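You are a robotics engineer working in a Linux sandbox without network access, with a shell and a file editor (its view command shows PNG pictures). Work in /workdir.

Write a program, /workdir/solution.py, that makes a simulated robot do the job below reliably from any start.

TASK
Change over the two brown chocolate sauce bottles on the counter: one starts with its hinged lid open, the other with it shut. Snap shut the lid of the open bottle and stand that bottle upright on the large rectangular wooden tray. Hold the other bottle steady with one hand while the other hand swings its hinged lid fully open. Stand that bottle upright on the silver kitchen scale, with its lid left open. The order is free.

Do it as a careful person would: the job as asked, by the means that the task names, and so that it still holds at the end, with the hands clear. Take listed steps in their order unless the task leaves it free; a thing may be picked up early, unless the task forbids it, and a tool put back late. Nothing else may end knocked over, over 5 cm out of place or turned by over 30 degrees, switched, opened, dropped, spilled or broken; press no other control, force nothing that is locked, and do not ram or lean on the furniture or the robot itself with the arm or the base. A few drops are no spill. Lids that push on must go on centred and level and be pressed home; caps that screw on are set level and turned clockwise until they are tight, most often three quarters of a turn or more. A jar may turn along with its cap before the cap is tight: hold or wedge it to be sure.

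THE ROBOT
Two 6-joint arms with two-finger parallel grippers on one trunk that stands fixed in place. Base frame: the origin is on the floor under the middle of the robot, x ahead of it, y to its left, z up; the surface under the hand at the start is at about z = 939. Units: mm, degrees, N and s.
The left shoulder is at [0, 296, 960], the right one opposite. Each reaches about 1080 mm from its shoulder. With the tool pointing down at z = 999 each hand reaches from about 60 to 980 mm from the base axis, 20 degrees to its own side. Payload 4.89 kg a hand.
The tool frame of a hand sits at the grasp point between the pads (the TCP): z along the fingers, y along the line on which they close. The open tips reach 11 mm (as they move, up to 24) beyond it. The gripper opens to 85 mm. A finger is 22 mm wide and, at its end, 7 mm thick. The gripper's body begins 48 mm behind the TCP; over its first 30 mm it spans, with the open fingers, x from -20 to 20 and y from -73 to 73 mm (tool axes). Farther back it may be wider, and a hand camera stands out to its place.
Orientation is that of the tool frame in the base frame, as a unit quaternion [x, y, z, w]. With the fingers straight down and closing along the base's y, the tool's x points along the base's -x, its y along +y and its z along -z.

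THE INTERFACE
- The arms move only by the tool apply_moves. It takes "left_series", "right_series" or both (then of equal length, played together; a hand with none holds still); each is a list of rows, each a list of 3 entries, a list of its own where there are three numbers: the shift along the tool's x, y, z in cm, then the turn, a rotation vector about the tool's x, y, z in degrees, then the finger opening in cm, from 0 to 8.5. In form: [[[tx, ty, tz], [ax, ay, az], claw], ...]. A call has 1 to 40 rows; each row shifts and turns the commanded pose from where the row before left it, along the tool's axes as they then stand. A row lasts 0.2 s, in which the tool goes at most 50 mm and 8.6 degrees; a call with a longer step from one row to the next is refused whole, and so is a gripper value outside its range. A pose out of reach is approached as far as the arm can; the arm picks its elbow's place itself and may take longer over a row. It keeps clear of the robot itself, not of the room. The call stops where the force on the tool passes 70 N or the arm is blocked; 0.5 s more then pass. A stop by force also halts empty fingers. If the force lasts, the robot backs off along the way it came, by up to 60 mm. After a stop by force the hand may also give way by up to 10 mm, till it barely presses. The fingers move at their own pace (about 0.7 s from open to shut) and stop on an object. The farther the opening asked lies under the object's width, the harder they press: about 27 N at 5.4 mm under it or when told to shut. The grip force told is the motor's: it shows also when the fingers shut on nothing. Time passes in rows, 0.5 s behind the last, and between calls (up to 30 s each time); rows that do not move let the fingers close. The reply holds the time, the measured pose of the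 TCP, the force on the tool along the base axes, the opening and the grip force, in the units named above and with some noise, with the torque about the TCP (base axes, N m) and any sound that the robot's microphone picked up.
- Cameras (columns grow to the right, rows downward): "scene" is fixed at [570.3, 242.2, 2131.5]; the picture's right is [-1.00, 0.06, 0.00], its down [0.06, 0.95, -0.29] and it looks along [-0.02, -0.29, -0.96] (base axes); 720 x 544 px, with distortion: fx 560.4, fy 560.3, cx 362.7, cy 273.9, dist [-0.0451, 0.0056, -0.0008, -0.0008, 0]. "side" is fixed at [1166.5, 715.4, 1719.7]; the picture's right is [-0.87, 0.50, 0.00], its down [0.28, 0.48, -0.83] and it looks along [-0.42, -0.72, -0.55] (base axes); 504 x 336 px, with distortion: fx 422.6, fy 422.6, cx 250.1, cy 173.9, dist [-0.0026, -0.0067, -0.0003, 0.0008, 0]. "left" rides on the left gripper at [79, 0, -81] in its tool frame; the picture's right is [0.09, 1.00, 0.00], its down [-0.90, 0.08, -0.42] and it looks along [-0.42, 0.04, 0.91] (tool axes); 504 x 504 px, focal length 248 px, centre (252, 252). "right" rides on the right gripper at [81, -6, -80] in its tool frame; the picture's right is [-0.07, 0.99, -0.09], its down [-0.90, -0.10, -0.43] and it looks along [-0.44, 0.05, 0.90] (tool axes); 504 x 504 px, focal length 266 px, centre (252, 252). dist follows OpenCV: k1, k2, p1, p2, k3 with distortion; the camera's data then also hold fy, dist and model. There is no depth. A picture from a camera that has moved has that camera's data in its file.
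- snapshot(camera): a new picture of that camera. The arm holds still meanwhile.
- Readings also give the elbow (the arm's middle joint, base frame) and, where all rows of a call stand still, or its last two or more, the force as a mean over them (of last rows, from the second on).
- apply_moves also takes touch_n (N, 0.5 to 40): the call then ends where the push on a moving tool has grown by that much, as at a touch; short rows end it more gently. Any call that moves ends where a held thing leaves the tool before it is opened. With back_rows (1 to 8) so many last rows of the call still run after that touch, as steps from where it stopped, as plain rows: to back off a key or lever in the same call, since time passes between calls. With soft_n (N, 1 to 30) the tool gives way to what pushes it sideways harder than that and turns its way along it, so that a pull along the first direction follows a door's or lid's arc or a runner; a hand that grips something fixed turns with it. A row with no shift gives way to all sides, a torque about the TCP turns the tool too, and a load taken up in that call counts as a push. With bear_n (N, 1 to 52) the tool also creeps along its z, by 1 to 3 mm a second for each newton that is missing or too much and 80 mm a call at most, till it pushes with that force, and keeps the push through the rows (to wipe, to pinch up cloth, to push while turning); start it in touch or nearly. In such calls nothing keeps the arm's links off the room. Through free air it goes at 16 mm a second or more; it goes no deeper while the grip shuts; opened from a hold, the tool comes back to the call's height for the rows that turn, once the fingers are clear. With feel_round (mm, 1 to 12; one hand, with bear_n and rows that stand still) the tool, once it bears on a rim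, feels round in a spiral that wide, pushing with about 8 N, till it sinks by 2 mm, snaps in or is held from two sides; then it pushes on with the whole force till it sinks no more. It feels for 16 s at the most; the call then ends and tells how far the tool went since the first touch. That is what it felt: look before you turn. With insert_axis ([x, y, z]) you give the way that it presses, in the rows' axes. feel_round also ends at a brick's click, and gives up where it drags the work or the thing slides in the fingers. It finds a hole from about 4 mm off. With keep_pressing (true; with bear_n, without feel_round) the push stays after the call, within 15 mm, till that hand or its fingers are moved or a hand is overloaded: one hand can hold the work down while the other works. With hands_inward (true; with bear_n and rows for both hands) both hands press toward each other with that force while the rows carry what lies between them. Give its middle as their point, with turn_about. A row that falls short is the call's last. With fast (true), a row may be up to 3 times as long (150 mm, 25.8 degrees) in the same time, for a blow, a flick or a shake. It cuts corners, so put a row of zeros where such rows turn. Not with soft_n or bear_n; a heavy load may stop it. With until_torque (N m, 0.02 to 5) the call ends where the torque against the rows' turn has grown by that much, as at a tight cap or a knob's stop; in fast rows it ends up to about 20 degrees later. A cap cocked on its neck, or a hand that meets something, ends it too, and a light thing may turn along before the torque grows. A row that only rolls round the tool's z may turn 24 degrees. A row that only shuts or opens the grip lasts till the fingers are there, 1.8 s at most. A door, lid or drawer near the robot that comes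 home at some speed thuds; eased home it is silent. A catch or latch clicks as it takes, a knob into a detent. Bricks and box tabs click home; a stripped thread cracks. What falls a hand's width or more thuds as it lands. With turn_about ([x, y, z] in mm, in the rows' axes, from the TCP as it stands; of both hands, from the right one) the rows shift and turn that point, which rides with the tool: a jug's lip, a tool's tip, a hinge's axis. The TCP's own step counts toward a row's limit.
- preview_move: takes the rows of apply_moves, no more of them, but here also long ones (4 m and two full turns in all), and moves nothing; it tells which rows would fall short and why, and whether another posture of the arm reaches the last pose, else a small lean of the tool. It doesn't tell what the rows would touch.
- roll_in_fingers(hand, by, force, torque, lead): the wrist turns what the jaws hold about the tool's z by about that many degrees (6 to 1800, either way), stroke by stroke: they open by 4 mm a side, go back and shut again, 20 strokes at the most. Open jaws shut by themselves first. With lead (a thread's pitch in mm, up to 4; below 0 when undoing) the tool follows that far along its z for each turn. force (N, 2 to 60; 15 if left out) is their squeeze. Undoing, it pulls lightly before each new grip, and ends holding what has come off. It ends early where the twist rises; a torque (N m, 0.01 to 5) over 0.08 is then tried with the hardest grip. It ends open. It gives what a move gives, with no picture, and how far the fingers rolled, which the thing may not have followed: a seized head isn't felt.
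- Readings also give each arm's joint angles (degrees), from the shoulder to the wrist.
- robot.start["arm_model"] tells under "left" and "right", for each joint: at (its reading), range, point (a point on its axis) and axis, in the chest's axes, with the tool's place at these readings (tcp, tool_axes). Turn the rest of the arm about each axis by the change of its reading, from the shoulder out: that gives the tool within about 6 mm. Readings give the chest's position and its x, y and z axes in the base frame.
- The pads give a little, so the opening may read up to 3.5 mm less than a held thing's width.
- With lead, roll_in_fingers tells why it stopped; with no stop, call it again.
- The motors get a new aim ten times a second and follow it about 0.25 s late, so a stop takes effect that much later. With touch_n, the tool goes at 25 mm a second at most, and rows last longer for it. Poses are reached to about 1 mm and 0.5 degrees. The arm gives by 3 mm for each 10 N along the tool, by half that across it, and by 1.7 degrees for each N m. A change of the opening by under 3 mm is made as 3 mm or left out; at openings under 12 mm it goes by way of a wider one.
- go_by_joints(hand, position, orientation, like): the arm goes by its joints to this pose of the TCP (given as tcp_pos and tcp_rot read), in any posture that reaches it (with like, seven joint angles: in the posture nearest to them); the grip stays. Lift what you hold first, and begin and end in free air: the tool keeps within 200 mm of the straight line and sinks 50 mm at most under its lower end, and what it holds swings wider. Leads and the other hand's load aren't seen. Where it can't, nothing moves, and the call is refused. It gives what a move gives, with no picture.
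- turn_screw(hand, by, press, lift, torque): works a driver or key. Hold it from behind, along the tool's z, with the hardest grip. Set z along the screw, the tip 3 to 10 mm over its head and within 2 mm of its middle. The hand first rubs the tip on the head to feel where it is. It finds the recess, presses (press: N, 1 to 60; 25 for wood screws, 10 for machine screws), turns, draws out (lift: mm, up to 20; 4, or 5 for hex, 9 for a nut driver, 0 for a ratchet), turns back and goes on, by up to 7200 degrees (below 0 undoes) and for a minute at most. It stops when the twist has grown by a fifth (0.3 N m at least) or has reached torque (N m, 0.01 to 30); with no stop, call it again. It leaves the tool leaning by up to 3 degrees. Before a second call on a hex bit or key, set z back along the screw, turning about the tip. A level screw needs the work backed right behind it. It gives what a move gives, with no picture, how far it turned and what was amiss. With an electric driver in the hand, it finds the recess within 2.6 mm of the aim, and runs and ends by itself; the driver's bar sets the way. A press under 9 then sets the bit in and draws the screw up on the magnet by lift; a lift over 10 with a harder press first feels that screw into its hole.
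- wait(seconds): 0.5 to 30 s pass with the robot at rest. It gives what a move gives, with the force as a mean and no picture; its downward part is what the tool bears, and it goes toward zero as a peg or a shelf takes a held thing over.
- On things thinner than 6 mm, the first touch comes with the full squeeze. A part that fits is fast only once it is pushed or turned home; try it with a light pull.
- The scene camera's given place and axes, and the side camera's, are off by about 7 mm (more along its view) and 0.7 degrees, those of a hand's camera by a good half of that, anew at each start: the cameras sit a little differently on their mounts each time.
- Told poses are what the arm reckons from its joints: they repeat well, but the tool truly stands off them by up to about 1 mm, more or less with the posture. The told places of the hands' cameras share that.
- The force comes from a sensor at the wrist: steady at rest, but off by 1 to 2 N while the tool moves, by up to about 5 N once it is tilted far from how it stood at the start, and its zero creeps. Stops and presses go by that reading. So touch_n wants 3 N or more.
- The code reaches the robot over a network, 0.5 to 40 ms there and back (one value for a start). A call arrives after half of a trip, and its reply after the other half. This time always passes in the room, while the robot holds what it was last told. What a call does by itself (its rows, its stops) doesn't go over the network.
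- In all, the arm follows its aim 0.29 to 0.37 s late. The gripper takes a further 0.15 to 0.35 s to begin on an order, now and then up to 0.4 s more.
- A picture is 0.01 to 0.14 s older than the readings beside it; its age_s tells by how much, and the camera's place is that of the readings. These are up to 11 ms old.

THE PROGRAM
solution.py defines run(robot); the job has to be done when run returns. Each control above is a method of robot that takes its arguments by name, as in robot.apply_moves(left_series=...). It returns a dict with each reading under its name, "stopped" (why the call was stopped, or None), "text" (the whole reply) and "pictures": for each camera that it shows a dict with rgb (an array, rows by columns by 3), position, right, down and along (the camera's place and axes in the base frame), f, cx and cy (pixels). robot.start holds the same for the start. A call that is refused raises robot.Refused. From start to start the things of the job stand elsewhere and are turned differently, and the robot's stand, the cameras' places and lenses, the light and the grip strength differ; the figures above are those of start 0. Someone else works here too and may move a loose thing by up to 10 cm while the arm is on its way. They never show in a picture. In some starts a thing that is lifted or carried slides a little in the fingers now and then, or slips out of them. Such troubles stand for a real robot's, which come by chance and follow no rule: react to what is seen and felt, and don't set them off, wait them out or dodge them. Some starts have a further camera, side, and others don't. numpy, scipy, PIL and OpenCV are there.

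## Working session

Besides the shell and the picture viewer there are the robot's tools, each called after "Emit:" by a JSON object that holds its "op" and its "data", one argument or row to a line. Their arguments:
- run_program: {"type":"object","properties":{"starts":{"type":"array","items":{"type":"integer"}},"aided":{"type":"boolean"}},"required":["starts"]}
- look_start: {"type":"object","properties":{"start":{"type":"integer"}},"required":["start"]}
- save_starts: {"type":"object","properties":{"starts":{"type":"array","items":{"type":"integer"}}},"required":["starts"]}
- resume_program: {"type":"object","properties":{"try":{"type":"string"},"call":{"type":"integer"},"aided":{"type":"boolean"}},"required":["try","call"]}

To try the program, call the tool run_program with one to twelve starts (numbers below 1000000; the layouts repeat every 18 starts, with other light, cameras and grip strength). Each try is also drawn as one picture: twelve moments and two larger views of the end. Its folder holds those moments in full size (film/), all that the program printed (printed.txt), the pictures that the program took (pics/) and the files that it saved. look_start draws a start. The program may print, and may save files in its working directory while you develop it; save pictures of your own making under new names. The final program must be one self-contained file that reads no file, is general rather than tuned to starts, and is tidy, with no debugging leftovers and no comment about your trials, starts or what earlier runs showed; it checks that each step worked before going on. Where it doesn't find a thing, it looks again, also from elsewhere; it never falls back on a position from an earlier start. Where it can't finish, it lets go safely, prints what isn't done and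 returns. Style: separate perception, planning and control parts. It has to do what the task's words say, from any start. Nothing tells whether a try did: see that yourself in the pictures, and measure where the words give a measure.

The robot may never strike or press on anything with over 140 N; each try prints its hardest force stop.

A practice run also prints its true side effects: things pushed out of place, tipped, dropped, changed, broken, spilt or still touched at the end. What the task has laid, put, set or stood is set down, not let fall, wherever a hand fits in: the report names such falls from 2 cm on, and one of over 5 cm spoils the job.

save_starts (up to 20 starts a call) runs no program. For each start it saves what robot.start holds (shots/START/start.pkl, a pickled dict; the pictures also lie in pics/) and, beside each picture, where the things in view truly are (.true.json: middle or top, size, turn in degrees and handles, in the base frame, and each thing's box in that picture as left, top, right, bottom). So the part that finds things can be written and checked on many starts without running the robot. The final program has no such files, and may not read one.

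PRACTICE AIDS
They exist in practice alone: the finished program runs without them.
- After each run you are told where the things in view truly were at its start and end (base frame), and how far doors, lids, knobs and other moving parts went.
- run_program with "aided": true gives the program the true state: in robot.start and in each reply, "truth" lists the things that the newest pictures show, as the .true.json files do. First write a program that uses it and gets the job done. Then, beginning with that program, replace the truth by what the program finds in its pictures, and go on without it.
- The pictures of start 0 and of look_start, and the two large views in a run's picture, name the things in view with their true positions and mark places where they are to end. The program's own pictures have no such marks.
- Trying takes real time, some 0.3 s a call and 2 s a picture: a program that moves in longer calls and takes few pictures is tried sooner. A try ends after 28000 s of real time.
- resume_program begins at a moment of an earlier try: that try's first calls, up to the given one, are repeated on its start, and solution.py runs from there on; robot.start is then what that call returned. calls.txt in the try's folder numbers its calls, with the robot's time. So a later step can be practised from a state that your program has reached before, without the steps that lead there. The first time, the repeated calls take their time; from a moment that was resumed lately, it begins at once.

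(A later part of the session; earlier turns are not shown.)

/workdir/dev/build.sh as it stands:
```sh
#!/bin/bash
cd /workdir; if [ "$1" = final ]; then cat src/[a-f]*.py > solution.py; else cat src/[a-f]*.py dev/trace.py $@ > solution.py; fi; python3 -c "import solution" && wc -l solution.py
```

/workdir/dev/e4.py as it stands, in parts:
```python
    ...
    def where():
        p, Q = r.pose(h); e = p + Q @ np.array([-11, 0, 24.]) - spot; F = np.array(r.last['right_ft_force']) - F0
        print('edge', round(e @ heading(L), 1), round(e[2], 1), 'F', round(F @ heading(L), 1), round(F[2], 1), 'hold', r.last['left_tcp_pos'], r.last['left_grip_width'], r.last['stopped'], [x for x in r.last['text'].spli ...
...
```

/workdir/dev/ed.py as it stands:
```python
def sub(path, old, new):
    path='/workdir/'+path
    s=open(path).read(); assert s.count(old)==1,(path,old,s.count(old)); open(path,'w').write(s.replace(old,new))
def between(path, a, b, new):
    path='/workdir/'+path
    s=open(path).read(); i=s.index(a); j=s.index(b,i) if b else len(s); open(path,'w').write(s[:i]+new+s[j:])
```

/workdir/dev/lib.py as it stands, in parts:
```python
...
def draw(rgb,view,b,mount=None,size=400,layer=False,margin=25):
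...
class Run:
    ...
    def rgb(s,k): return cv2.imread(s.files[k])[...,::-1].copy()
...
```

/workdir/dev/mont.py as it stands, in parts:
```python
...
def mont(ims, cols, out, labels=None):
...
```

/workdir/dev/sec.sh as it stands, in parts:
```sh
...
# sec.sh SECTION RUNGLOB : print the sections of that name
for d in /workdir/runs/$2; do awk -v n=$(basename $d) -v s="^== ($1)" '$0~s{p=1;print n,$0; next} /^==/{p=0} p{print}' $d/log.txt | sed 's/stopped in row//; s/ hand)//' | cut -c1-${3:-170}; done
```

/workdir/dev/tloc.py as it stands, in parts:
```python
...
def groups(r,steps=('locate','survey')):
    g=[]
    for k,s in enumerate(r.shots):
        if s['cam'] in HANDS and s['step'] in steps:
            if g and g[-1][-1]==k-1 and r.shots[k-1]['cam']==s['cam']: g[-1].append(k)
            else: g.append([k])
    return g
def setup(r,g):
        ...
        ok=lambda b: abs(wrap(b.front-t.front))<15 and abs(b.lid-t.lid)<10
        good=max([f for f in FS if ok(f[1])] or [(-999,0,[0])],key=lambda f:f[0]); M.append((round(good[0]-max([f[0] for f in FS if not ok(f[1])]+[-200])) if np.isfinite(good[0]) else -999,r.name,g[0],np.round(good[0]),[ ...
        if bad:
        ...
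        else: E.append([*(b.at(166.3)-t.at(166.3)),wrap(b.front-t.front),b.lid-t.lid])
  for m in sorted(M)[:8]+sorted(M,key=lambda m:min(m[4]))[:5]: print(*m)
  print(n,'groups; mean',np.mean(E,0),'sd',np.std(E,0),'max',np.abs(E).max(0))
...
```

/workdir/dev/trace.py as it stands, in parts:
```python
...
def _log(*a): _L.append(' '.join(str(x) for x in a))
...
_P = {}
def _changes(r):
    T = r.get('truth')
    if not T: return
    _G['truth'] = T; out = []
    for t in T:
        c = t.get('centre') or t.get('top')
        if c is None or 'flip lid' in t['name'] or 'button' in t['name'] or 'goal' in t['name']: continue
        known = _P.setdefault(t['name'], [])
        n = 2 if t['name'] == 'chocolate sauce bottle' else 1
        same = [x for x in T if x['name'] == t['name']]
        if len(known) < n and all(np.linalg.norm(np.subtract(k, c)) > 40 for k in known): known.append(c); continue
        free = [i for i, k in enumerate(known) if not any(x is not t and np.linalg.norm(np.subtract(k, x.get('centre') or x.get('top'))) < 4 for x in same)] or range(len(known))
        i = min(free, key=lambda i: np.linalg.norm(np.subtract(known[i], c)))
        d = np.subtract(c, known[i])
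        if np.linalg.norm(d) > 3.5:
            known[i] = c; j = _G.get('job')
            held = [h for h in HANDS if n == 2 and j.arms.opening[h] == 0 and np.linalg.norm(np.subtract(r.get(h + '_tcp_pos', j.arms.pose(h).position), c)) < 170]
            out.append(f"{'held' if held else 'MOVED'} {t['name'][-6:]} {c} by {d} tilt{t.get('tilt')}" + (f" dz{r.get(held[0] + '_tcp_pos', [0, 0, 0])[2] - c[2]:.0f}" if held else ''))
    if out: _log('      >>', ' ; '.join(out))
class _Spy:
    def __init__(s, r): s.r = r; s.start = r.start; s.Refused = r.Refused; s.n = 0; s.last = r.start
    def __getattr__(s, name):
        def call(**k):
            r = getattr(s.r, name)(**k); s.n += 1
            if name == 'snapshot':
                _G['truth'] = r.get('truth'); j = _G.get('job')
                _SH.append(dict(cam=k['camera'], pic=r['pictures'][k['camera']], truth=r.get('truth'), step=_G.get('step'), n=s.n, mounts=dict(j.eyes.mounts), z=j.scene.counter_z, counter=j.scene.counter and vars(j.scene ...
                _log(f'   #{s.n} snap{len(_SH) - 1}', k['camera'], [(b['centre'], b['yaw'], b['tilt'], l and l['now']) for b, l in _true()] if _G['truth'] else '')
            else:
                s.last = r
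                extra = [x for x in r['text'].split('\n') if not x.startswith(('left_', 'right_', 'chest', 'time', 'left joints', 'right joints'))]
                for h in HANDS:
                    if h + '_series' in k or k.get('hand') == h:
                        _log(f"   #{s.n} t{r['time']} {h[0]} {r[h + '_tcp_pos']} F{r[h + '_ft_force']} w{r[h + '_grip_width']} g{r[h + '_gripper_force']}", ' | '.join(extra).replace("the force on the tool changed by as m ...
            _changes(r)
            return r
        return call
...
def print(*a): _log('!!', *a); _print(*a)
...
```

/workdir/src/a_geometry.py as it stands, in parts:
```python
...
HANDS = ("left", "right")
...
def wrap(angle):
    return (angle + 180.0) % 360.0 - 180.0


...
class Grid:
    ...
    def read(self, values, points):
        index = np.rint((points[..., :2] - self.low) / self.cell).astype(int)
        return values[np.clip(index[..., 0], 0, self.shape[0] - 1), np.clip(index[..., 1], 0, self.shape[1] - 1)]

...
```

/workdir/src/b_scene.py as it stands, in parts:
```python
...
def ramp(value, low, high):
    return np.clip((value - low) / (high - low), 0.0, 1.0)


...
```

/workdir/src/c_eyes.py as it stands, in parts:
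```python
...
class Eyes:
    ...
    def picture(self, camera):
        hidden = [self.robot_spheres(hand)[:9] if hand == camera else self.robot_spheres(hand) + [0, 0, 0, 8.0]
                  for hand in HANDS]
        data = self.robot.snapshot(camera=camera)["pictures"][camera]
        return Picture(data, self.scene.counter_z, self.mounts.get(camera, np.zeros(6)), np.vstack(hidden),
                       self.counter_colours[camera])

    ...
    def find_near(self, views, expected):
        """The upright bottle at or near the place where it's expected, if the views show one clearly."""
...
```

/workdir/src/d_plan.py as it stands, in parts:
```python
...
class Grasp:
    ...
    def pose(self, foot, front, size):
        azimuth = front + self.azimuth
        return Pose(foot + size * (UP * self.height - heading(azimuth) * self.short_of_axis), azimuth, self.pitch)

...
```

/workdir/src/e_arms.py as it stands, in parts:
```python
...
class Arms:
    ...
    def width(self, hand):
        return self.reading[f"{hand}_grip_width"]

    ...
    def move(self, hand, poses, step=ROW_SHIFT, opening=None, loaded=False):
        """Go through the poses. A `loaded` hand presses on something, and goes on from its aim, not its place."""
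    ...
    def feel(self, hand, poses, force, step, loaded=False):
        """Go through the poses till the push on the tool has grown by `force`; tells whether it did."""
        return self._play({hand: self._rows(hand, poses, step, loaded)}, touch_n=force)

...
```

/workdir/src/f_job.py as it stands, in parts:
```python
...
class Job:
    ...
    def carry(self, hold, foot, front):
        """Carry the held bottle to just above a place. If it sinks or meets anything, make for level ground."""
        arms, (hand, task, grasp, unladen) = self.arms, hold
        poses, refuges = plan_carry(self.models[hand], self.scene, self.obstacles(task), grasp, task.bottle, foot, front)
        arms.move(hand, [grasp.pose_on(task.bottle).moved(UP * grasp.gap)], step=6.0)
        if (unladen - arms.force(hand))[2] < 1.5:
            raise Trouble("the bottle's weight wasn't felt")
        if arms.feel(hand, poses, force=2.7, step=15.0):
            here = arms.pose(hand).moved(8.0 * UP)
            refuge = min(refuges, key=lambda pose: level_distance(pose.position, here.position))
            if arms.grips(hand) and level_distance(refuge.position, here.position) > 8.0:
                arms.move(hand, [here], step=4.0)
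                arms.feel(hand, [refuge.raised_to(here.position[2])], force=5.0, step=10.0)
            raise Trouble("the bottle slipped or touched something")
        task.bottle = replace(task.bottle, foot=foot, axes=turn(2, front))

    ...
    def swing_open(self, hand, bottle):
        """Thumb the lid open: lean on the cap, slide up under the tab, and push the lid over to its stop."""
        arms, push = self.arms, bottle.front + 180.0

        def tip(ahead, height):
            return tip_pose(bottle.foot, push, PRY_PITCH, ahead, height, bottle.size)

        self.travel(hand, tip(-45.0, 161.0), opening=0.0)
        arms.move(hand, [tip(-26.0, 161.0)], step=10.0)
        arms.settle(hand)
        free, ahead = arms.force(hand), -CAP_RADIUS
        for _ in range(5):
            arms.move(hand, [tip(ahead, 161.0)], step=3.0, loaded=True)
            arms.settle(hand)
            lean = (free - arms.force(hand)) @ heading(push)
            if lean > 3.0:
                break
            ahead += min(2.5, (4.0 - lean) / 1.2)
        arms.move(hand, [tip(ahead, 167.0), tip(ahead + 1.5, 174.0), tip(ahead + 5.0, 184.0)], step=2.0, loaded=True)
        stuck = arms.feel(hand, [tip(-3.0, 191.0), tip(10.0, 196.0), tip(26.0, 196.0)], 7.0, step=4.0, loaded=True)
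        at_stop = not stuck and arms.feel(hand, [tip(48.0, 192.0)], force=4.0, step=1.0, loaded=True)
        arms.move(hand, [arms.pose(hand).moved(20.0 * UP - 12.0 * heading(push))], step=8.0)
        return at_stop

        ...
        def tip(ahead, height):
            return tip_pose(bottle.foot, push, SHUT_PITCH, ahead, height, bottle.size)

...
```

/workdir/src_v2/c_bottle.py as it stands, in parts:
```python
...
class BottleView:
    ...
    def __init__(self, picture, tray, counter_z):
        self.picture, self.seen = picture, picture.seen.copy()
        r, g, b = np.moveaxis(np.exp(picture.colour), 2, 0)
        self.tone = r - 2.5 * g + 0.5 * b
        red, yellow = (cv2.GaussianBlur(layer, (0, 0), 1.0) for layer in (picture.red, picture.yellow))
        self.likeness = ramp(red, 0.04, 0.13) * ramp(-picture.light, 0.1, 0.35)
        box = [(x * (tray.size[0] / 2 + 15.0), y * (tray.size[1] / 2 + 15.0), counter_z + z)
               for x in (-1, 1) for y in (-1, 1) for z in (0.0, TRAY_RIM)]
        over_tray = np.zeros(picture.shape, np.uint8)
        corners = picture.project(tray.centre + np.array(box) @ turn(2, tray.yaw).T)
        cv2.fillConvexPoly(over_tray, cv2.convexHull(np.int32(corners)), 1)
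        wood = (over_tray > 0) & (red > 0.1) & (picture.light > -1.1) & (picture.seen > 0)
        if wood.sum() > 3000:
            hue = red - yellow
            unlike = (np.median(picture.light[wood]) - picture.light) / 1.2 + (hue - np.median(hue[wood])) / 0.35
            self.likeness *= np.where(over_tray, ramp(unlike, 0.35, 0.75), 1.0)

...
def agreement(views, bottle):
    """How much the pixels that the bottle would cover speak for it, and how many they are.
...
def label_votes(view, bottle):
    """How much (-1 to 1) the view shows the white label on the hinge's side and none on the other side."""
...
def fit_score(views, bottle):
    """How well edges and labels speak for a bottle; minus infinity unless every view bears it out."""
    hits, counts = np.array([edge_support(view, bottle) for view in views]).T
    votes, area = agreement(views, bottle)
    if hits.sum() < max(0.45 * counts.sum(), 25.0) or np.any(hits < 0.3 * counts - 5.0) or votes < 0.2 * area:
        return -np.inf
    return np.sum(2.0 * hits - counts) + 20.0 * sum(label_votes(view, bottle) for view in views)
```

```bash
cd /workdir && python3 - <<'E'
import sys; sys.path.insert(0,'dev')
from ed import *
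sub('src/c_bottle.py','''            unlike = (np.median(picture.light[wood]) - picture.light) / 1.2 + (hue - np.median(hue[wood])) / 0.35
            self.likeness *= np.where(over_tray, ramp(unlike, 0.35, 0.75), 1.0)''','''            unlike = np.median(picture.light[wood]) - picture.light + 4.0 * np.maximum(hue - np.median(hue[wood]), 0.0)
            self.likeness *= np.where(over_tray, ramp(unlike, 0.4, 0.75), 1.0)''')
sub('src/c_bottle.py','or votes < 0.2 * area:','or votes < 0.1 * area:')
sub('src/f_job.py','force=2.7','force=3.0')
sub('src/f_job.py','''        arms.move(hand, [tip(ahead, 167.0), tip(ahead + 1.5, 174.0), tip(ahead + 5.0, 184.0)], step=2.0, loaded=True)
        stuck = arms.feel(hand, [tip(-3.0, 191.0), tip(10.0, 196.0), tip(26.0, 196.0)], 7.0, step=4.0, loaded=True)''','''        arms.move(hand, [tip(ahead, 167.0), tip(ahead + 1.5, 174.0), tip(ahead + 4.5, 184.0), tip(ahead + 6.0, 189.0)],
                  step=2.0, loaded=True)
        stuck = arms.feel(hand, [tip(-3.0, 193.0), tip(10.0, 196.0), tip(26.0, 196.0)], 10.0, step=4.0, loaded=True)''')
between('dev/trace.py','_P = {}','class _Spy','''_P = {}
def _changes(r):
    T = r.get('truth')
    if not T: return
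    _G['truth'] = T; out = []
    for t in T:
        c = t.get('centre') or t.get('top')
        if c is None or 'flip lid' in t['name'] or 'button' in t['name'] or 'goal' in t['name']: continue
        known = _P.setdefault(t['name'], [])
        if t['name'] != 'chocolate sauce bottle':
            d = min([np.linalg.norm(np.subtract(k, c)) for k in known] + [1e4])
            if d > 3.5:
                known.append(c)
                if d < 1e4: out.append(f"{'MOVED' if 'tray' in t['name'] or 'scale' in t['name'] else 'another'} {t['name']} {c} d{d:.0f}")
            continue
        same = [x for x in T if x['name'] == t['name']]
        if len(known) < 2 and all(np.linalg.norm(np.subtract(k, c)) > 40 for k in known): known.append(c); continue
        free = [i for i, k in enumerate(known) if not any(x is not t and np.linalg.norm(np.subtract(k, x['centre'])) < 4 for x in same)] or range(len(known))
        i = min(free, key=lambda i: np.linalg.norm(np.subtract(known[i], c)))
        d = np.subtract(c, known[i])
        if np.linalg.norm(d) > 3.5:
            known[i] = c; j = _G.get('job')
            held = [h for h in HANDS if j.arms.opening[h] == 0 and j.arms.width(h) > 5 and np.linalg.norm(np.subtract(r.get(h + '_tcp_pos', j.arms.pose(h).position), c)) < 170]
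            out.append(f"{'held' if held else 'MOVED'} bottle {c} by {d} tilt{t.get('tilt')}" + (f" dz{r.get(held[0] + '_tcp_pos', [0, 0, 0])[2] - c[2]:.0f}" if held else ''))
    if out: _log('      >>', ' ; '.join(out))
''')
E
cat > dev/tflip.py <<'E'
src=open('/workdir/dev/tloc.py').read().split("if __name__")[0]; exec(src)
ims=[];lab=[]
for a in sys.argv[1:]:
    n,k=a.split(':'); r=Run(n); g=[g for g in groups(r) if int(k) in g][0]
    e,views,t=setup(r,g); FS.clear(); b=e.find_near(views,t)
    for f in FS: print(round(f[0]) if np.isfinite(f[0]) else f[0],round(wrap(f[1].front-t.front)),round(f[1].lid),[float(x) for x in f[2]],[round(float(label_votes(v,f[1])),2) for v in views], round(agreement(views,f[1])[0]))
    for k,v in zip(g,views): ims+=[draw(r.rgb(k),v,b or t,size=330)]; lab+=[f'{r.name}:{k}']
mont(ims,3,'v/a.png',lab)
E
rm -f v/a.png; python3 dev/tflip.py 12_2:1 12_12:14
```

```text
381 0 1 [0.85, 0.71, 0.98] [0.15, 0.0, 0.79] 14974
381 0 1 [0.85, 0.71, 0.98] [0.15, 0.0, 0.79] 14980
154 -1 70 [0.61, 0.48, 0.73] [0.15, 0.0, 0.73] 13114
356 178 1 [0.87, 0.7, 0.95] [-0.13, -0.0, -0.75] 14880
147 179 61 [0.69, 0.54, 0.65] [-0.13, -0.0, -0.73] 13295
301 -2 0 [0.87, 0.77, 0.67] [0.29, 0.0, 0.2] 20811
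257 179 0 [0.8, 0.77, 0.67] [-0.35, 0.0, -0.18] 20796
77 179 68 [0.59, 0.62, 0.5] [-0.34, 0.0, -0.18] 19464
309 -2 0 [0.88, 0.76, 0.69] [0.3, 0.0, 0.19] 20781
128 -2 75 [0.68, 0.67, 0.44] [0.28, 0.0, 0.2] 19958
```

View /workdir/v/a.png

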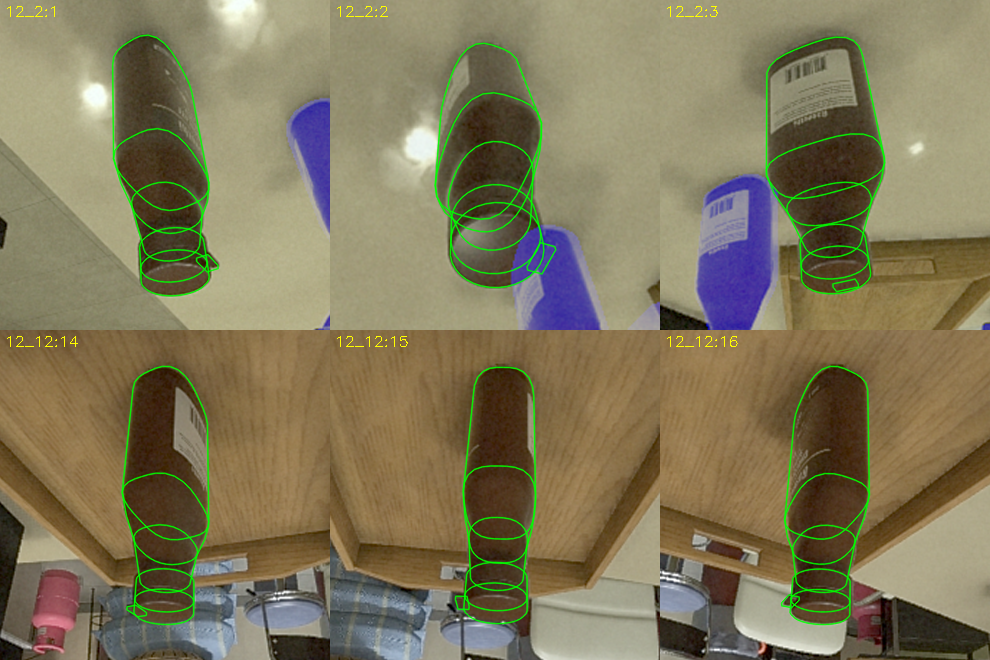

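```bash
cd /workdir && sed -i 's/+ 20.0 \* sum(label_votes/+ 50.0 * sum(label_votes/' src/c_bottle.py && python3 - <<'E'
import sys; sys.path.insert(0,'dev')
from ed import *
sub('dev/tloc.py',"[float(x) for x in good[2]]))","[float(x) for x in good[2]],round(float(sum(label_votes(v,t) for v in views)),2)))")
sub('dev/tloc.py',"sorted(M,key=lambda m:min(m[4]))[:5]","sorted(M,key=lambda m:min(m[4]))[:3]+sorted(M,key=lambda m:m[5])[:4]")
sub('dev/tloc.py',"sorted(M)[:8]","sorted(M)[:5]")
E
python3 dev/tloc.py 9 12; dev/build.sh
```

```text
59 12_9 19 267.0 [0.6, 0.68, 0.78] 0.83
62 9_2 32 265.0 [0.85, 0.86] 0.16
65 9_0 14 206.0 [0.81, 0.72] 0.11
70 9_1 14 253.0 [0.75, 0.89] 0.16
71 12_2 1 364.0 [0.82, 0.66, 0.93] 0.96
188 12_2 26 380.0 [0.81, 0.59, 0.84] 0.95
59 12_9 19 267.0 [0.6, 0.68, 0.78] 0.83
83 9_6 14 239.0 [0.66, 0.87] 0.17
193 9_4 30 318.0 [0.92, 0.88] -0.05
271 9_6 23 341.0 [0.8, 0.87] -0.04
213 9_8 34 308.0 [0.9, 0.8] 0.05
211 12_0 48 362.0 [0.88, 0.71, 0.87] 0.06
90 groups; mean [ 0.2  0.  -0.2 -0.1 -0.6] sd [0.6 0.5 1.2 1.4 1.2] max [2.2 1.1 3.4 5.  3.9]
1585 solution.py
```

Emit:
{"op": "run_program", "data": {
  "starts": [11,12,13,15,16,17,20,23,26],
  "aided": true
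}}

```text
start 11: the program ran to its end; ended at 361 s after 152 calls; force stops 0; side effects: none; picture: runs/013_start11/film.png
truly, at the start (base frame, mm): second chocolate sauce bottle flip lid middle [521.0, -260.0, 1118.0], turned to 150.0 degrees (shut 0.0, open 150.0); chocolate sauce bottle middle [510.0, -296.0, 1027.0], turned -18.0 degrees; wooden tray middle [992.0, -224.0, 975.0], turned 162.0 degrees; chocolate sauce bottle middle [594.0, -75.0, 1027.0], turned -21.0 degrees; chocolate sauce bottle flip lid middle [594.0, -76.0, 1114.0], turned to -0.0 degrees (shut 0.0, open 150.0); kitchen scale pan top [691.0, 137.0, 962.0], turned -93.0 degrees; kitchen scale tare button middle [584.0, 88.0, 963.0], slid to -0.0 (shut 0.0, open 2.0); kitchen scale middle [673.0, 138.0, 953.0], turned -93.0 degrees
truly, at the end (base frame, mm): second chocolate sauce bottle flip lid middle [994.0, -229.0, 1123.0], turned to -0.0 degrees (shut 0.0, open 150.0); chocolate sauce bottle middle [994.0, -228.0, 1036.0], turned 12.0 degrees; wooden tray middle [992.0, -224.0, 975.0], turned 162.0 degrees; chocolate sauce bottle middle [693.0, 133.0, 1045.0], turned -20.0 degrees; chocolate sauce bottle flip lid middle [705.0, 169.0, 1136.0], turned to 150.0 degrees (shut 0.0, open 150.0); kitchen scale pan top [691.0, 137.0, 962.0], turned -93.0 degrees
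truly, parts that move: second chocolate sauce bottle flip lid turns from 0 (shut) to 150 (open) degrees: 150 at the start, -0 to 150 on the way, -0 at the end; chocolate sauce bottle flip lid turns from 0 (shut) to 150 (open) degrees: -0 at the start, -0 to 150 on the way, 150 at the end; kitchen scale tare button slides from 0 (shut) to 2 (open) mm: -0 at the start, -0 to -0 on the way, -0 at the end
Looking again, because the bottle slipped or touched something.
Looking again, because the bottle slipped or touched something.
Looking again, because the bottle slipped or touched something.

start 12: the program ran to its end; ended at 239 s after 96 calls; force stops 0; side effects: none; picture: runs/013_start12/film.png
truly, at the start (base frame, mm): second chocolate sauce bottle flip lid middle [745.0, -275.0, 1112.0], turned to 150.0 degrees (shut 0.0, open 150.0); chocolate sauce bottle middle [710.0, -286.0, 1021.0], turned -73.0 degrees; wooden tray middle [1077.0, -266.0, 969.0], turned -177.0 degrees; chocolate sauce bottle middle [686.0, -26.0, 1021.0], turned 81.0 degrees; chocolate sauce bottle flip lid middle [684.0, -26.0, 1115.0], turned to 20.8 degrees (shut 0.0, open 150.0); kitchen scale pan top [792.0, 229.0, 956.0], turned -94.0 degrees; kitchen scale tare button middle [685.0, 181.0, 957.0], slid to -0.0 (shut 0.0, open 2.0)
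truly, at the end (base frame, mm): second chocolate sauce bottle flip lid middle [1081.0, -257.0, 1117.0], turned to -0.0 degrees (shut 0.0, open 150.0); chocolate sauce bottle middle [1081.0, -256.0, 1030.0], turned 9.0 degrees; wooden tray middle [1077.0, -266.0, 969.0], turned -177.0 degrees; chocolate sauce bottle middle [787.0, 228.0, 1039.0], turned -10.0 degrees; chocolate sauce bottle flip lid middle [793.0, 265.0, 1130.0], turned to 150.0 degrees (shut 0.0, open 150.0); kitchen scale pan top [792.0, 229.0, 956.0], turned -94.0 degrees
truly, parts that move: second chocolate sauce bottle flip lid turns from 0 (shut) to 150 (open) degrees: 150 at the start, -0 to 150 on the way, -0 at the end; chocolate sauce bottle flip lid turns from 0 (shut) to 150 (open) degrees: 20.8 at the start, 20.8 to 150 on the way, 150 at the end; kitchen scale tare button slides from 0 (shut) to 2 (open) mm: -0 at the start, -0 to -0 on the way, -0 at the end; top counter chest drawer slides from 0 (shut) to 475 (open) mm: 0 at the start, 0 to 0 on the way, 0 at the end

start 13: the program ran to its end; ended at 319 s after 144 calls; force stops 0; side effects: none; picture: runs/013_start13/film.png
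truly, at the start (base frame, mm): second chocolate sauce bottle flip lid middle [600.0, -139.0, 1119.0], turned to 150.0 degrees (shut 0.0, open 150.0); chocolate sauce bottle middle [584.0, -173.0, 1028.0], turned -26.0 degrees; wooden tray middle [926.0, -145.0, 976.0], turned 95.0 degrees; chocolate sauce bottle middle [529.0, -41.0, 1028.0], turned -9.0 degrees; chocolate sauce bottle flip lid middle [530.0, -39.0, 1124.0], turned to 24.0 degrees (shut 0.0, open 150.0); kitchen scale pan top [706.0, 220.0, 963.0], turned -89.0 degrees; kitchen scale tare button middle [603.0, 162.0, 964.0], slid to -0.0 (shut 0.0, open 2.0)
truly, at the end (base frame, mm): second chocolate sauce bottle flip lid middle [927.0, -153.0, 1125.0], turned to -0.0 degrees (shut 0.0, open 150.0); chocolate sauce bottle middle [927.0, -152.0, 1037.0], turned 18.0 degrees; wooden tray middle [926.0, -145.0, 976.0], turned 95.0 degrees; chocolate sauce bottle middle [710.0, 216.0, 1046.0], turned -21.0 degrees; chocolate sauce bottle flip lid middle [724.0, 251.0, 1137.0], turned to 150.0 degrees (shut 0.0, open 150.0); kitchen scale pan top [706.0, 220.0, 963.0], turned -89.0 degrees; kitchen scale tare button middle [603.0, 162.0, 964.0], slid to -0.0 (shut 0.0, open 2.0)
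truly, parts that move: second chocolate sauce bottle flip lid turns from 0 (shut) to 150 (open) degrees: 150 at the start, -0 to 150 on the way, -0 at the end; chocolate sauce bottle flip lid turns from 0 (shut) to 150 (open) degrees: 24 at the start, 8.6 to 150 on the way, 150 at the end; kitchen scale tare button slides from 0 (shut) to 2 (open) mm: -0 at the start, -0 to -0 on the way, -0 at the end; top counter chest drawer slides from 0 (shut) to 475 (open) mm: 0 at the start, 0 to 0 on the way, 0 at the end
Looking again, because the bottle slipped or touched something.
Looking again, because the bottle no longer stands as it did.
Looking again, because the bottle slipped or touched something.

start 15: the program ran to its end; ended at 266 s after 115 calls; force stops 0; side effects: none; picture: runs/013_start15/film.png
truly, at the start (base frame, mm): second chocolate sauce bottle flip lid middle [545.0, -116.0, 1111.0], turned to 150.0 degrees (shut 0.0, open 150.0); chocolate sauce bottle middle [565.0, -84.0, 1020.0], turned 149.0 degrees; wooden tray middle [944.0, -118.0, 967.0], turned 8.0 degrees; chocolate sauce bottle middle [529.0, 98.0, 1020.0], turned 80.0 degrees; chocolate sauce bottle flip lid middle [529.0, 98.0, 1107.0], turned to -0.0 degrees (shut 0.0, open 150.0); kitchen scale pan top [691.0, 340.0, 954.0], turned -92.0 degrees
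truly, at the end (base frame, mm): second chocolate sauce bottle flip lid middle [953.0, -118.0, 1116.0], turned to -0.0 degrees (shut 0.0, open 150.0); chocolate sauce bottle middle [953.0, -117.0, 1029.0], turned 20.0 degrees; wooden tray middle [944.0, -118.0, 967.0], turned 8.0 degrees; chocolate sauce bottle middle [694.0, 340.0, 1038.0], turned -11.0 degrees; chocolate sauce bottle flip lid middle [700.0, 377.0, 1129.0], turned to 150.0 degrees (shut 0.0, open 150.0); kitchen scale pan top [691.0, 340.0, 954.0], turned -92.0 degrees; kitchen scale tare button middle [585.0, 289.0, 956.0], slid to -0.0 (shut 0.0, open 2.0)
truly, parts that move: second chocolate sauce bottle flip lid turns from 0 (shut) to 150 (open) degrees: 150 at the start, -0 to 150 on the way, -0 at the end; chocolate sauce bottle flip lid turns from 0 (shut) to 150 (open) degrees: -0 at the start, -0 to 150 on the way, 150 at the end; kitchen scale tare button slides from 0 (shut) to 2 (open) mm: -0 at the start, -0 to -0 on the way, -0 at the end
Looking again, because the bottle slipped or touched something.

start 16: the program ran to its end; ended at 235 s after 96 calls; force stops 0; side effects: none; picture: runs/013_start16/film.png
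truly, at the start (base frame, mm): second chocolate sauce bottle flip lid middle [489.0, -151.0, 1114.0], turned to 140.2 degrees (shut 0.0, open 150.0); chocolate sauce bottle middle [507.0, -120.0, 1020.0], turned 151.0 degrees; wooden tray middle [997.0, -39.0, 967.0], turned -70.0 degrees; chocolate sauce bottle middle [513.0, 44.0, 1020.0], turned 95.0 degrees; chocolate sauce bottle flip lid middle [514.0, 44.0, 1107.0], turned to -0.0 degrees (shut 0.0, open 150.0); kitchen scale pan top [641.0, 311.0, 954.0], turned -88.0 degrees; kitchen scale tare button middle [539.0, 253.0, 956.0], slid to -0.0 (shut 0.0, open 2.0); kitchen scale middle [623.0, 311.0, 945.0], turned -88.0 degrees
truly, at the end (base frame, mm): second chocolate sauce bottle flip lid middle [966.0, -64.0, 1116.0], turned to -0.0 degrees (shut 0.0, open 150.0); chocolate sauce bottle middle [966.0, -63.0, 1029.0], turned 19.0 degrees; wooden tray middle [997.0, -39.0, 967.0], turned -70.0 degrees; chocolate sauce bottle middle [656.0, 303.0, 1038.0], turned -11.0 degrees; chocolate sauce bottle flip lid middle [663.0, 340.0, 1129.0], turned to 150.0 degrees (shut 0.0, open 150.0); kitchen scale pan top [641.0, 311.0, 954.0], turned -88.0 degrees; kitchen scale tare button middle [539.0, 253.0, 956.0], slid to -0.0 (shut 0.0, open 2.0); kitchen scale middle [623.0, 311.0, 945.0], turned -88.0 degrees
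truly, parts that move: second chocolate sauce bottle flip lid turns from 0 (shut) to 150 (open) degrees: 140.2 at the start, -0 to 140.3 on the way, -0 at the end; chocolate sauce bottle flip lid turns from 0 (shut) to 150 (open) degrees: -0 at the start, -0 to 150 on the way, 150 at the end; kitchen scale tare button slides from 0 (shut) to 2 (open) mm: -0 at the start, -0 to -0 on the way, -0 at the end

start 17: the program ran to its end; ended at 558 s after 295 calls; force stops 0; side effects: syrup bottle tipped; syrup bottle tipped; picture: runs/013_start17/film.png
truly, at the start (base frame, mm): second chocolate sauce bottle flip lid middle [730.0, -37.0, 1119.0], turned to 150.0 degrees (shut 0.0, open 150.0); chocolate sauce bottle middle [693.0, -39.0, 1028.0], turned -87.0 degrees; wooden tray middle [1007.0, -32.0, 976.0], turned -165.0 degrees; chocolate sauce bottle middle [578.0, 77.0, 1028.0], turned 36.0 degrees; chocolate sauce bottle flip lid middle [578.0, 77.0, 1116.0], turned to -0.0 degrees (shut 0.0, open 150.0); kitchen scale pan top [682.0, 336.0, 963.0], turned -87.0 degrees; kitchen scale tare button middle [580.0, 276.0, 964.0], slid to -0.0 (shut 0.0, open 2.0)
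truly, at the end (base frame, mm): second chocolate sauce bottle flip lid middle [626.0, 112.0, 1005.0], turned to 149.2 degrees (shut 0.0, open 150.0); chocolate sauce bottle middle [662.0, 28.0, 968.0], turned -158.0 degrees; wooden tray middle [1007.0, -32.0, 976.0], turned -165.0 degrees; chocolate sauce bottle middle [505.0, 153.0, 968.0], turned 46.0 degrees; chocolate sauce bottle flip lid middle [442.0, 214.0, 968.0], turned to 0.0 degrees (shut 0.0, open 150.0); kitchen scale pan top [682.0, 336.0, 963.0], turned -87.0 degrees; kitchen scale tare button middle [580.0, 276.0, 964.0], slid to -0.0 (shut 0.0, open 2.0)
truly, parts that move: second chocolate sauce bottle flip lid turns from 0 (shut) to 150 (open) degrees: 150 at the start, 149.2 to 150 on the way, 149.2 at the end; chocolate sauce bottle flip lid turns from 0 (shut) to 150 (open) degrees: -0 at the start, -0 to -0 on the way, 0 at the end; kitchen scale tare button slides from 0 (shut) to 2 (open) mm: -0 at the start, -0 to -0 on the way, -0 at the end
Looking again, because the right arm fell short of its aim.
Looking again, because the bottle for the tray wasn't seen standing.
Looking again, because the bottle for the scale wasn't seen standing.
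Looking again, because the bottle for the scale wasn't seen standing.
Looking again, because the bottle for the tray wasn't seen standing.
Looking again, because the bottle for the tray wasn't seen standing.
Looking again, because the bottle no longer stands as it did.
Looking again, because the bottle for the scale wasn't seen standing.
Looking again, because the bottle for the tray wasn't seen standing.
Looking again, because the bottle for the tray wasn't seen standing.
Looking again, because the bottle for the scale wasn't seen standing.
Looking again, because the bottle for the scale wasn't seen standing.
Looking again, because the bottle for the tray wasn't seen standing.
Looking again, because the bottle for the tray wasn't seen standing.
Looking again, because the bottle for the scale wasn't seen standing.
Looking again, because the bottle for the scale wasn't seen standing.
Not done: shut a bottle's lid and stand that bottle on the tray.
Not done: open a bottle's lid and stand that bottle on the scale.

start 20: the program ran to its end; ended at 258 s after 101 calls; force stops 0; side effects: none; picture: runs/013_start20/film.png
truly, at the start (base frame, mm): second chocolate sauce bottle flip lid middle [663.0, -316.0, 1124.0], turned to 141.3 degrees (shut 0.0, open 150.0); chocolate sauce bottle middle [696.0, -302.0, 1030.0], turned 113.0 degrees; wooden tray middle [1052.0, -156.0, 978.0], turned -8.0 degrees; chocolate sauce bottle middle [567.0, -208.0, 1030.0], turned 104.0 degrees; chocolate sauce bottle flip lid middle [567.0, -208.0, 1118.0], turned to -0.0 degrees (shut 0.0, open 150.0); kitchen scale pan top [655.0, 126.0, 965.0], turned -84.0 degrees; kitchen scale tare button middle [557.0, 61.0, 966.0], slid to -0.0 (shut 0.0,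 open 2.0); kitchen scale middle [637.0, 124.0, 956.0], turned -84.0 degrees
truly, at the end (base frame, mm): second chocolate sauce bottle flip lid middle [1061.0, -160.0, 1127.0], turned to -0.0 degrees (shut 0.0, open 150.0); chocolate sauce bottle middle [1061.0, -160.0, 1039.0], turned 10.0 degrees; wooden tray middle [1052.0, -156.0, 978.0], turned -8.0 degrees; chocolate sauce bottle middle [663.0, 124.0, 1048.0], turned -30.0 degrees; chocolate sauce bottle flip lid middle [681.0, 156.0, 1139.0], turned to 150.0 degrees (shut 0.0, open 150.0); kitchen scale pan top [655.0, 126.0, 965.0], turned -84.0 degrees
truly, parts that move: second chocolate sauce bottle flip lid turns from 0 (shut) to 150 (open) degrees: 141.3 at the start, -0 to 141.3 on the way, -0 at the end; chocolate sauce bottle flip lid turns from 0 (shut) to 150 (open) degrees: -0 at the start, -0 to 150 on the way, 150 at the end; kitchen scale tare button slides from 0 (shut) to 2 (open) mm: -0 at the start, -0 to -0 on the way, -0 at the end

start 23: the program ran to its end; ended at 318 s after 137 calls; force stops 0; side effects: none; picture: runs/013_start23/film.png
truly, at the start (base frame, mm): second chocolate sauce bottle flip lid middle [511.0, -263.0, 1116.0], turned to 138.9 degrees (shut 0.0, open 150.0); chocolate sauce bottle middle [543.0, -248.0, 1022.0], turned 115.0 degrees; wooden tray middle [930.0, -174.0, 969.0], turned 87.0 degrees; chocolate sauce bottle middle [572.0, -136.0, 1022.0], turned 106.0 degrees; chocolate sauce bottle flip lid middle [573.0, -136.0, 1109.0], turned to -0.0 degrees (shut 0.0, open 150.0); kitchen scale pan top [651.0, 199.0, 956.0], turned -87.0 degrees; kitchen scale tare button middle [551.0, 139.0, 958.0], slid to -0.0 (shut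 0.0, open 2.0); kitchen scale middle [634.0, 198.0, 947.0], turned -87.0 degrees
truly, at the end (base frame, mm): second chocolate sauce bottle flip lid middle [941.0, -149.0, 1118.0], turned to -0.0 degrees (shut 0.0, open 150.0); chocolate sauce bottle middle [941.0, -149.0, 1031.0], turned 19.0 degrees; wooden tray middle [930.0, -174.0, 969.0], turned 87.0 degrees; chocolate sauce bottle middle [659.0, 226.0, 1040.0], turned -18.0 degrees; chocolate sauce bottle flip lid middle [670.0, 261.0, 1131.0], turned to 150.0 degrees (shut 0.0, open 150.0); kitchen scale pan top [651.0, 199.0, 956.0], turned -87.0 degrees; kitchen scale tare button middle [551.0, 139.0, 958.0], slid to -0.0 (shut 0.0, open 2.0)
truly, parts that move: second chocolate sauce bottle flip lid turns from 0 (shut) to 150 (open) degrees: 138.9 at the start, -0 to 139.1 on the way, -0 at the end; chocolate sauce bottle flip lid turns from 0 (shut) to 150 (open) degrees: -0 at the start, -0 to 150 on the way, 150 at the end; kitchen scale tare button slides from 0 (shut) to 2 (open) mm: -0 at the start, -0 to -0 on the way, -0 at the end
Looking again, because the bottle slipped or touched something.

start 26: the program ran to its end; ended at 277 s after 114 calls; force stops 0; side effects: none; picture: runs/013_start26/film.png
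truly, at the start (base frame, mm): second chocolate sauce bottle flip lid middle [537.0, -181.0, 1123.0], turned to 145.5 degrees (shut 0.0, open 150.0); chocolate sauce bottle middle [509.0, -204.0, 1030.0], turned -50.0 degrees; wooden tray middle [919.0, -99.0, 978.0], turned -6.0 degrees; chocolate sauce bottle middle [465.0, 96.0, 1030.0], turned -167.0 degrees; chocolate sauce bottle flip lid middle [465.0, 94.0, 1125.0], turned to 22.1 degrees (shut 0.0, open 150.0); kitchen scale pan top [682.0, 310.0, 965.0], turned -95.0 degrees; kitchen scale tare button middle [574.0, 264.0, 966.0], slid to -0.0 (shut 0.0, open 2.0)
truly, at the end (base frame, mm): second chocolate sauce bottle flip lid middle [934.0, -109.0, 1127.0], turned to -0.0 degrees (shut 0.0, open 150.0); chocolate sauce bottle middle [934.0, -108.0, 1039.0], turned 18.0 degrees; wooden tray middle [919.0, -99.0, 978.0], turned -6.0 degrees; chocolate sauce bottle middle [682.0, 310.0, 1048.0], turned -7.0 degrees; chocolate sauce bottle flip lid middle [687.0, 347.0, 1139.0], turned to 150.0 degrees (shut 0.0, open 150.0); kitchen scale pan top [682.0, 310.0, 965.0], turned -95.0 degrees; kitchen scale tare button middle [574.0, 264.0, 966.0], slid to -0.0 (shut 0.0, open 2.0)
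truly, parts that move: second chocolate sauce bottle flip lid turns from 0 (shut) to 150 (open) degrees: 145.5 at the start, -0 to 145.5 on the way, -0 at the end; chocolate sauce bottle flip lid turns from 0 (shut) to 150 (open) degrees: 22.1 at the start, 16.5 to 150 on the way, 150 at the end; kitchen scale tare button slides from 0 (shut) to 2 (open) mm: -0 at the start, -0 to -0 on the way, -0 at the end; top counter chest drawer slides from 0 (shut) to 475 (open) mm: 0 at the start, 0 to 0 on the way, 0 at the end; second counter chest drawer slides from 0 (shut) to 475 (open) mm: 0 at the start, 0 to 0 on the way, 0 at the end
Looking again, because the bottle's weight wasn't felt.
```

```bash
cd /workdir && sed -n '/== advance/,/fell short/p' runs/013_start17/log.txt | head -24 | cut -c1-190; echo; grep -B4 -E "MOVED" runs/013_start1[1-6]/log.txt runs/013_start2*/log.txt | cut -c14-190 | head -30; echo; for d in runs/013_*; do grep -h -B8 "^!! Looking again, because the bottle slip" $d/log.txt | grep -A1 "TOUCH" | grep -v "^--" | sed 's/stopped in row//'| cut -c1-110 | sed "s/^/${d#*start} /"; done | head -50
```

```text
== advance shut
   plan_setdown -> [right, [1015.   -41.   953.9], 30.00] 1.1s
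   plan_work -> Plan([ 585.  -105.   941.9] f-45 right 90.0 mover right (0, 90.0)) 0.9s
== holding right shut
   #27 t61.3 r [693.7, -38.4, 1169.7] F[0.6, 0, 0] w66.3 g0.1 
   #28 snap12 right [([693, -39, 1028], -87, 0, 150.0), ([578, 77, 1028], 36, 0, -0.0)]
   #29 t64.3 r [693.4, -37.8, 1114.2] F[0.2, 0.1, 0.6] w66.3 g0.1 
   #30 t66.6 r [693.4, -37.9, 1114.3] F[0.2, -0.2, 0.5] w37.7 g35.2 
== carry
   plan_carry len 127 span 127 maxfall 168 0.0s
   #31 t67.8 r [692.5, -37.8, 1121.3] F[0.2, 0.3, -3.3] w37.7 g34.6 
      >> held bottle [692, -38, 1036] by [-1.  1.  8.] tilt1 dz85
   #32 t73.4 r [692.9, -37.3, 1240.2] F[0.1, 0.5, -3.7] w37.7 g34.4 right hand out of reach, approached as far as the arm can: row 9 (row 9: joint 3 at its end (1 is at the shoulder); short 
      >> held bottle [692, -38, 1154] by [  0.   0. 118.] tilt1 dz86
   #33 t75.0 r [701.9, -25.8, 1224.8] F[-0.1, 0.3, -3.2] w37.7 g34.8 
      >> held bottle [701, -26, 1139] by [  9.  12. -15.] tilt1 dz86
== stand_down right shut
   #34 t83.4 r [702.4, -26.7, 1114.3] F[0.1, 0.2, -2.1] w37.7 g34.4 stopped in row 39 (right hand): TOUCH
      >> held bottle [701, -27, 1029] by [   0.   -1. -110.] tilt1 dz85
   #35 t85.3 r [702.4, -26.7, 1114.4] F[0.2, 0.4, 0.3] w66.3 g0.0 
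   #36 t86.8 r [702.3, -26.6, 1169.1] F[0.1, 0.5, -0.1] w66.3 g0.1 
== holding right shut
   #37 t93.7 r [719.3, 22.8, 1113.4] F[0.3, 5.4, 26.1] w79.9 g0.0 right hand out of reach, approached as far as the arm can: row 31 (row 31: joint 3 at its end (1 is at the shoulder); short 
      >> MOVED bottle [695, 2, 1033] by [-6. 29.  4.] tilt20

t13/log.txt-== stand_down left open
t13/log.txt-   #80 t181.9 l [570.4, -44.6, 1119.5] F[1, -0.2, -2.9] w37.2 g37.9 stopped in row 4 (left hand): TOUCH
t13/log.txt-      >> held bottle [570, -45, 1029] by [-1.  0. -5.] tilt0 dz90
t13/log.txt-   #81 t183.5 l [570.4, -44.6, 1118.4] F[0.6, -0.1, -2.8] w66.4 g0.1 
t13/log.txt:      >> MOVED bottle [586, -61, 1031] by [ 16. -16.   2.] tilt7
t13/log.txt-   #82 t184.9 l [570.3, -44.6, 1174.2] F[0.8, -0.1, -0.6] w66.9 g0.1 
t13/log.txt:      >> MOVED bottle [596, -75, 1029] by [ 10. -14.  -2.] tilt1

11    #44 t115.1 r [774.3, -386.7, 1050.8] F[-1.2, 0.1, -1.7] w45.2 g24.8  19 (right hand): TOUCH
11       >> held bottle [786, -380, 1027] by [ -1.   1. -48.] tilt1 dz24
11    #62 t152.7 r [775, -386, 1061.2] F[-1.1, -0.3, -0.6] w46.3 g0.5  2 (right hand): TOUCH
11       >> held bottle [785, -381, 1027] by [  0.   0. -14.] tilt0 dz34
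11    #63 t153.8 r [775.1, -386.3, 1061.1] F[-0.6, -0.4, 0.1] w45.5 g25.8  3 (right hand): TOUCH
11    #64 t155.7 r [775.2, -386.3, 1061.2] F[-1.5, 0, -0.6] w85.3 g0.1 
11    #100 t234.8 l [608.2, -55.4, 1047.7] F[-0.8, -2.8, 1.9] w46.3 g0.1  5 (left hand): TOUCH
11       >> held bottle [617, -63, 1027] by [ 16.  12. -12.] tilt0 dz21
11    #101 t235.9 l [608.2, -55.2, 1047.7] F[-0.6, -2.6, 2.7] w45.5 g25.8  3 (left hand): TOUCH
11    #102 t237.8 l [608.1, -56.3, 1047.8] F[-1.2, -2.4, 2] w85.3 g0.1 
13    #25 t50.6 r [580.5, -189.3, 1124.3] F[0.9, -0.1, 0.1] w38.1 g0.0  5 (right hand): TOUCH
13       >> held bottle [580, -189, 1028] by [ -4. -15.  -8.] tilt0 dz96
13    #26 t51.6 r [580.2, -188.9, 1124.2] F[0.9, -0.4, 0.6] w37.6 g38.1  3 (right hand): TOUCH
13    #27 t53.4 r [580.3, -188.9, 1124.2] F[0.8, -0.1, 0.2] w66.0 g0.0 
13    #112 t251.4 l [660.2, 33.1, 1046.7] F[-0.4, 3.7, -0.4] w46.4 g0.2  17 (left hand): TOUCH
13       >> held bottle [669, 26, 1028] by [ 73. 100. -12.] tilt0 dz19
13    #113 t252.4 l [659.8, 32.6, 1047] F[-0.2, 3.9, 0.3] w45.5 g36.8  2 (left hand): TOUCH
13    #114 t254.4 l [660.7, 32.2, 1046.9] F[-0.3, 3.3, -0.4] w84.7 g0.1 
15    #83 t199.0 l [584.8, 111.8, 1038.3] F[-0.8, 0.6, 2] w46.4 g0.1  5 (left hand): TOUCH
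15       >> held bottle [593, 103, 1020] by [ 24.  13. -12.] tilt0 dz18
15    #84 t200.0 l [584.9, 111.8, 1038.2] F[-0.8, 0, 2.8] w45.6 g42.6  3 (left hand): TOUCH
15    #85 t201.8 l [584.9, 111.8, 1038.3] F[-0.9, 0.6, 1.9] w84.8 g0.1 
23    #25 t53.0 r [558.8, -268, 1120.3] F[0.1, -0.5, 0.5] w38.3 g0.0  9 (right hand): TOUCH
23       >> held bottle [557, -269, 1022] by [ 15. -22.  -7.] tilt1 dz98 ; another clear lid [764, -607, 948] d78
23    #26 t54.1 r [558.2, -267.2, 1120.5] F[1.1, -0.7, -0.3] w37.6 g25.6  3 (right hand): TOUCH
23    #27 t56.0 r [558.2, -267.3, 1120.5] F[0.8, 0.3, 0] w66.1 g0.1 
```

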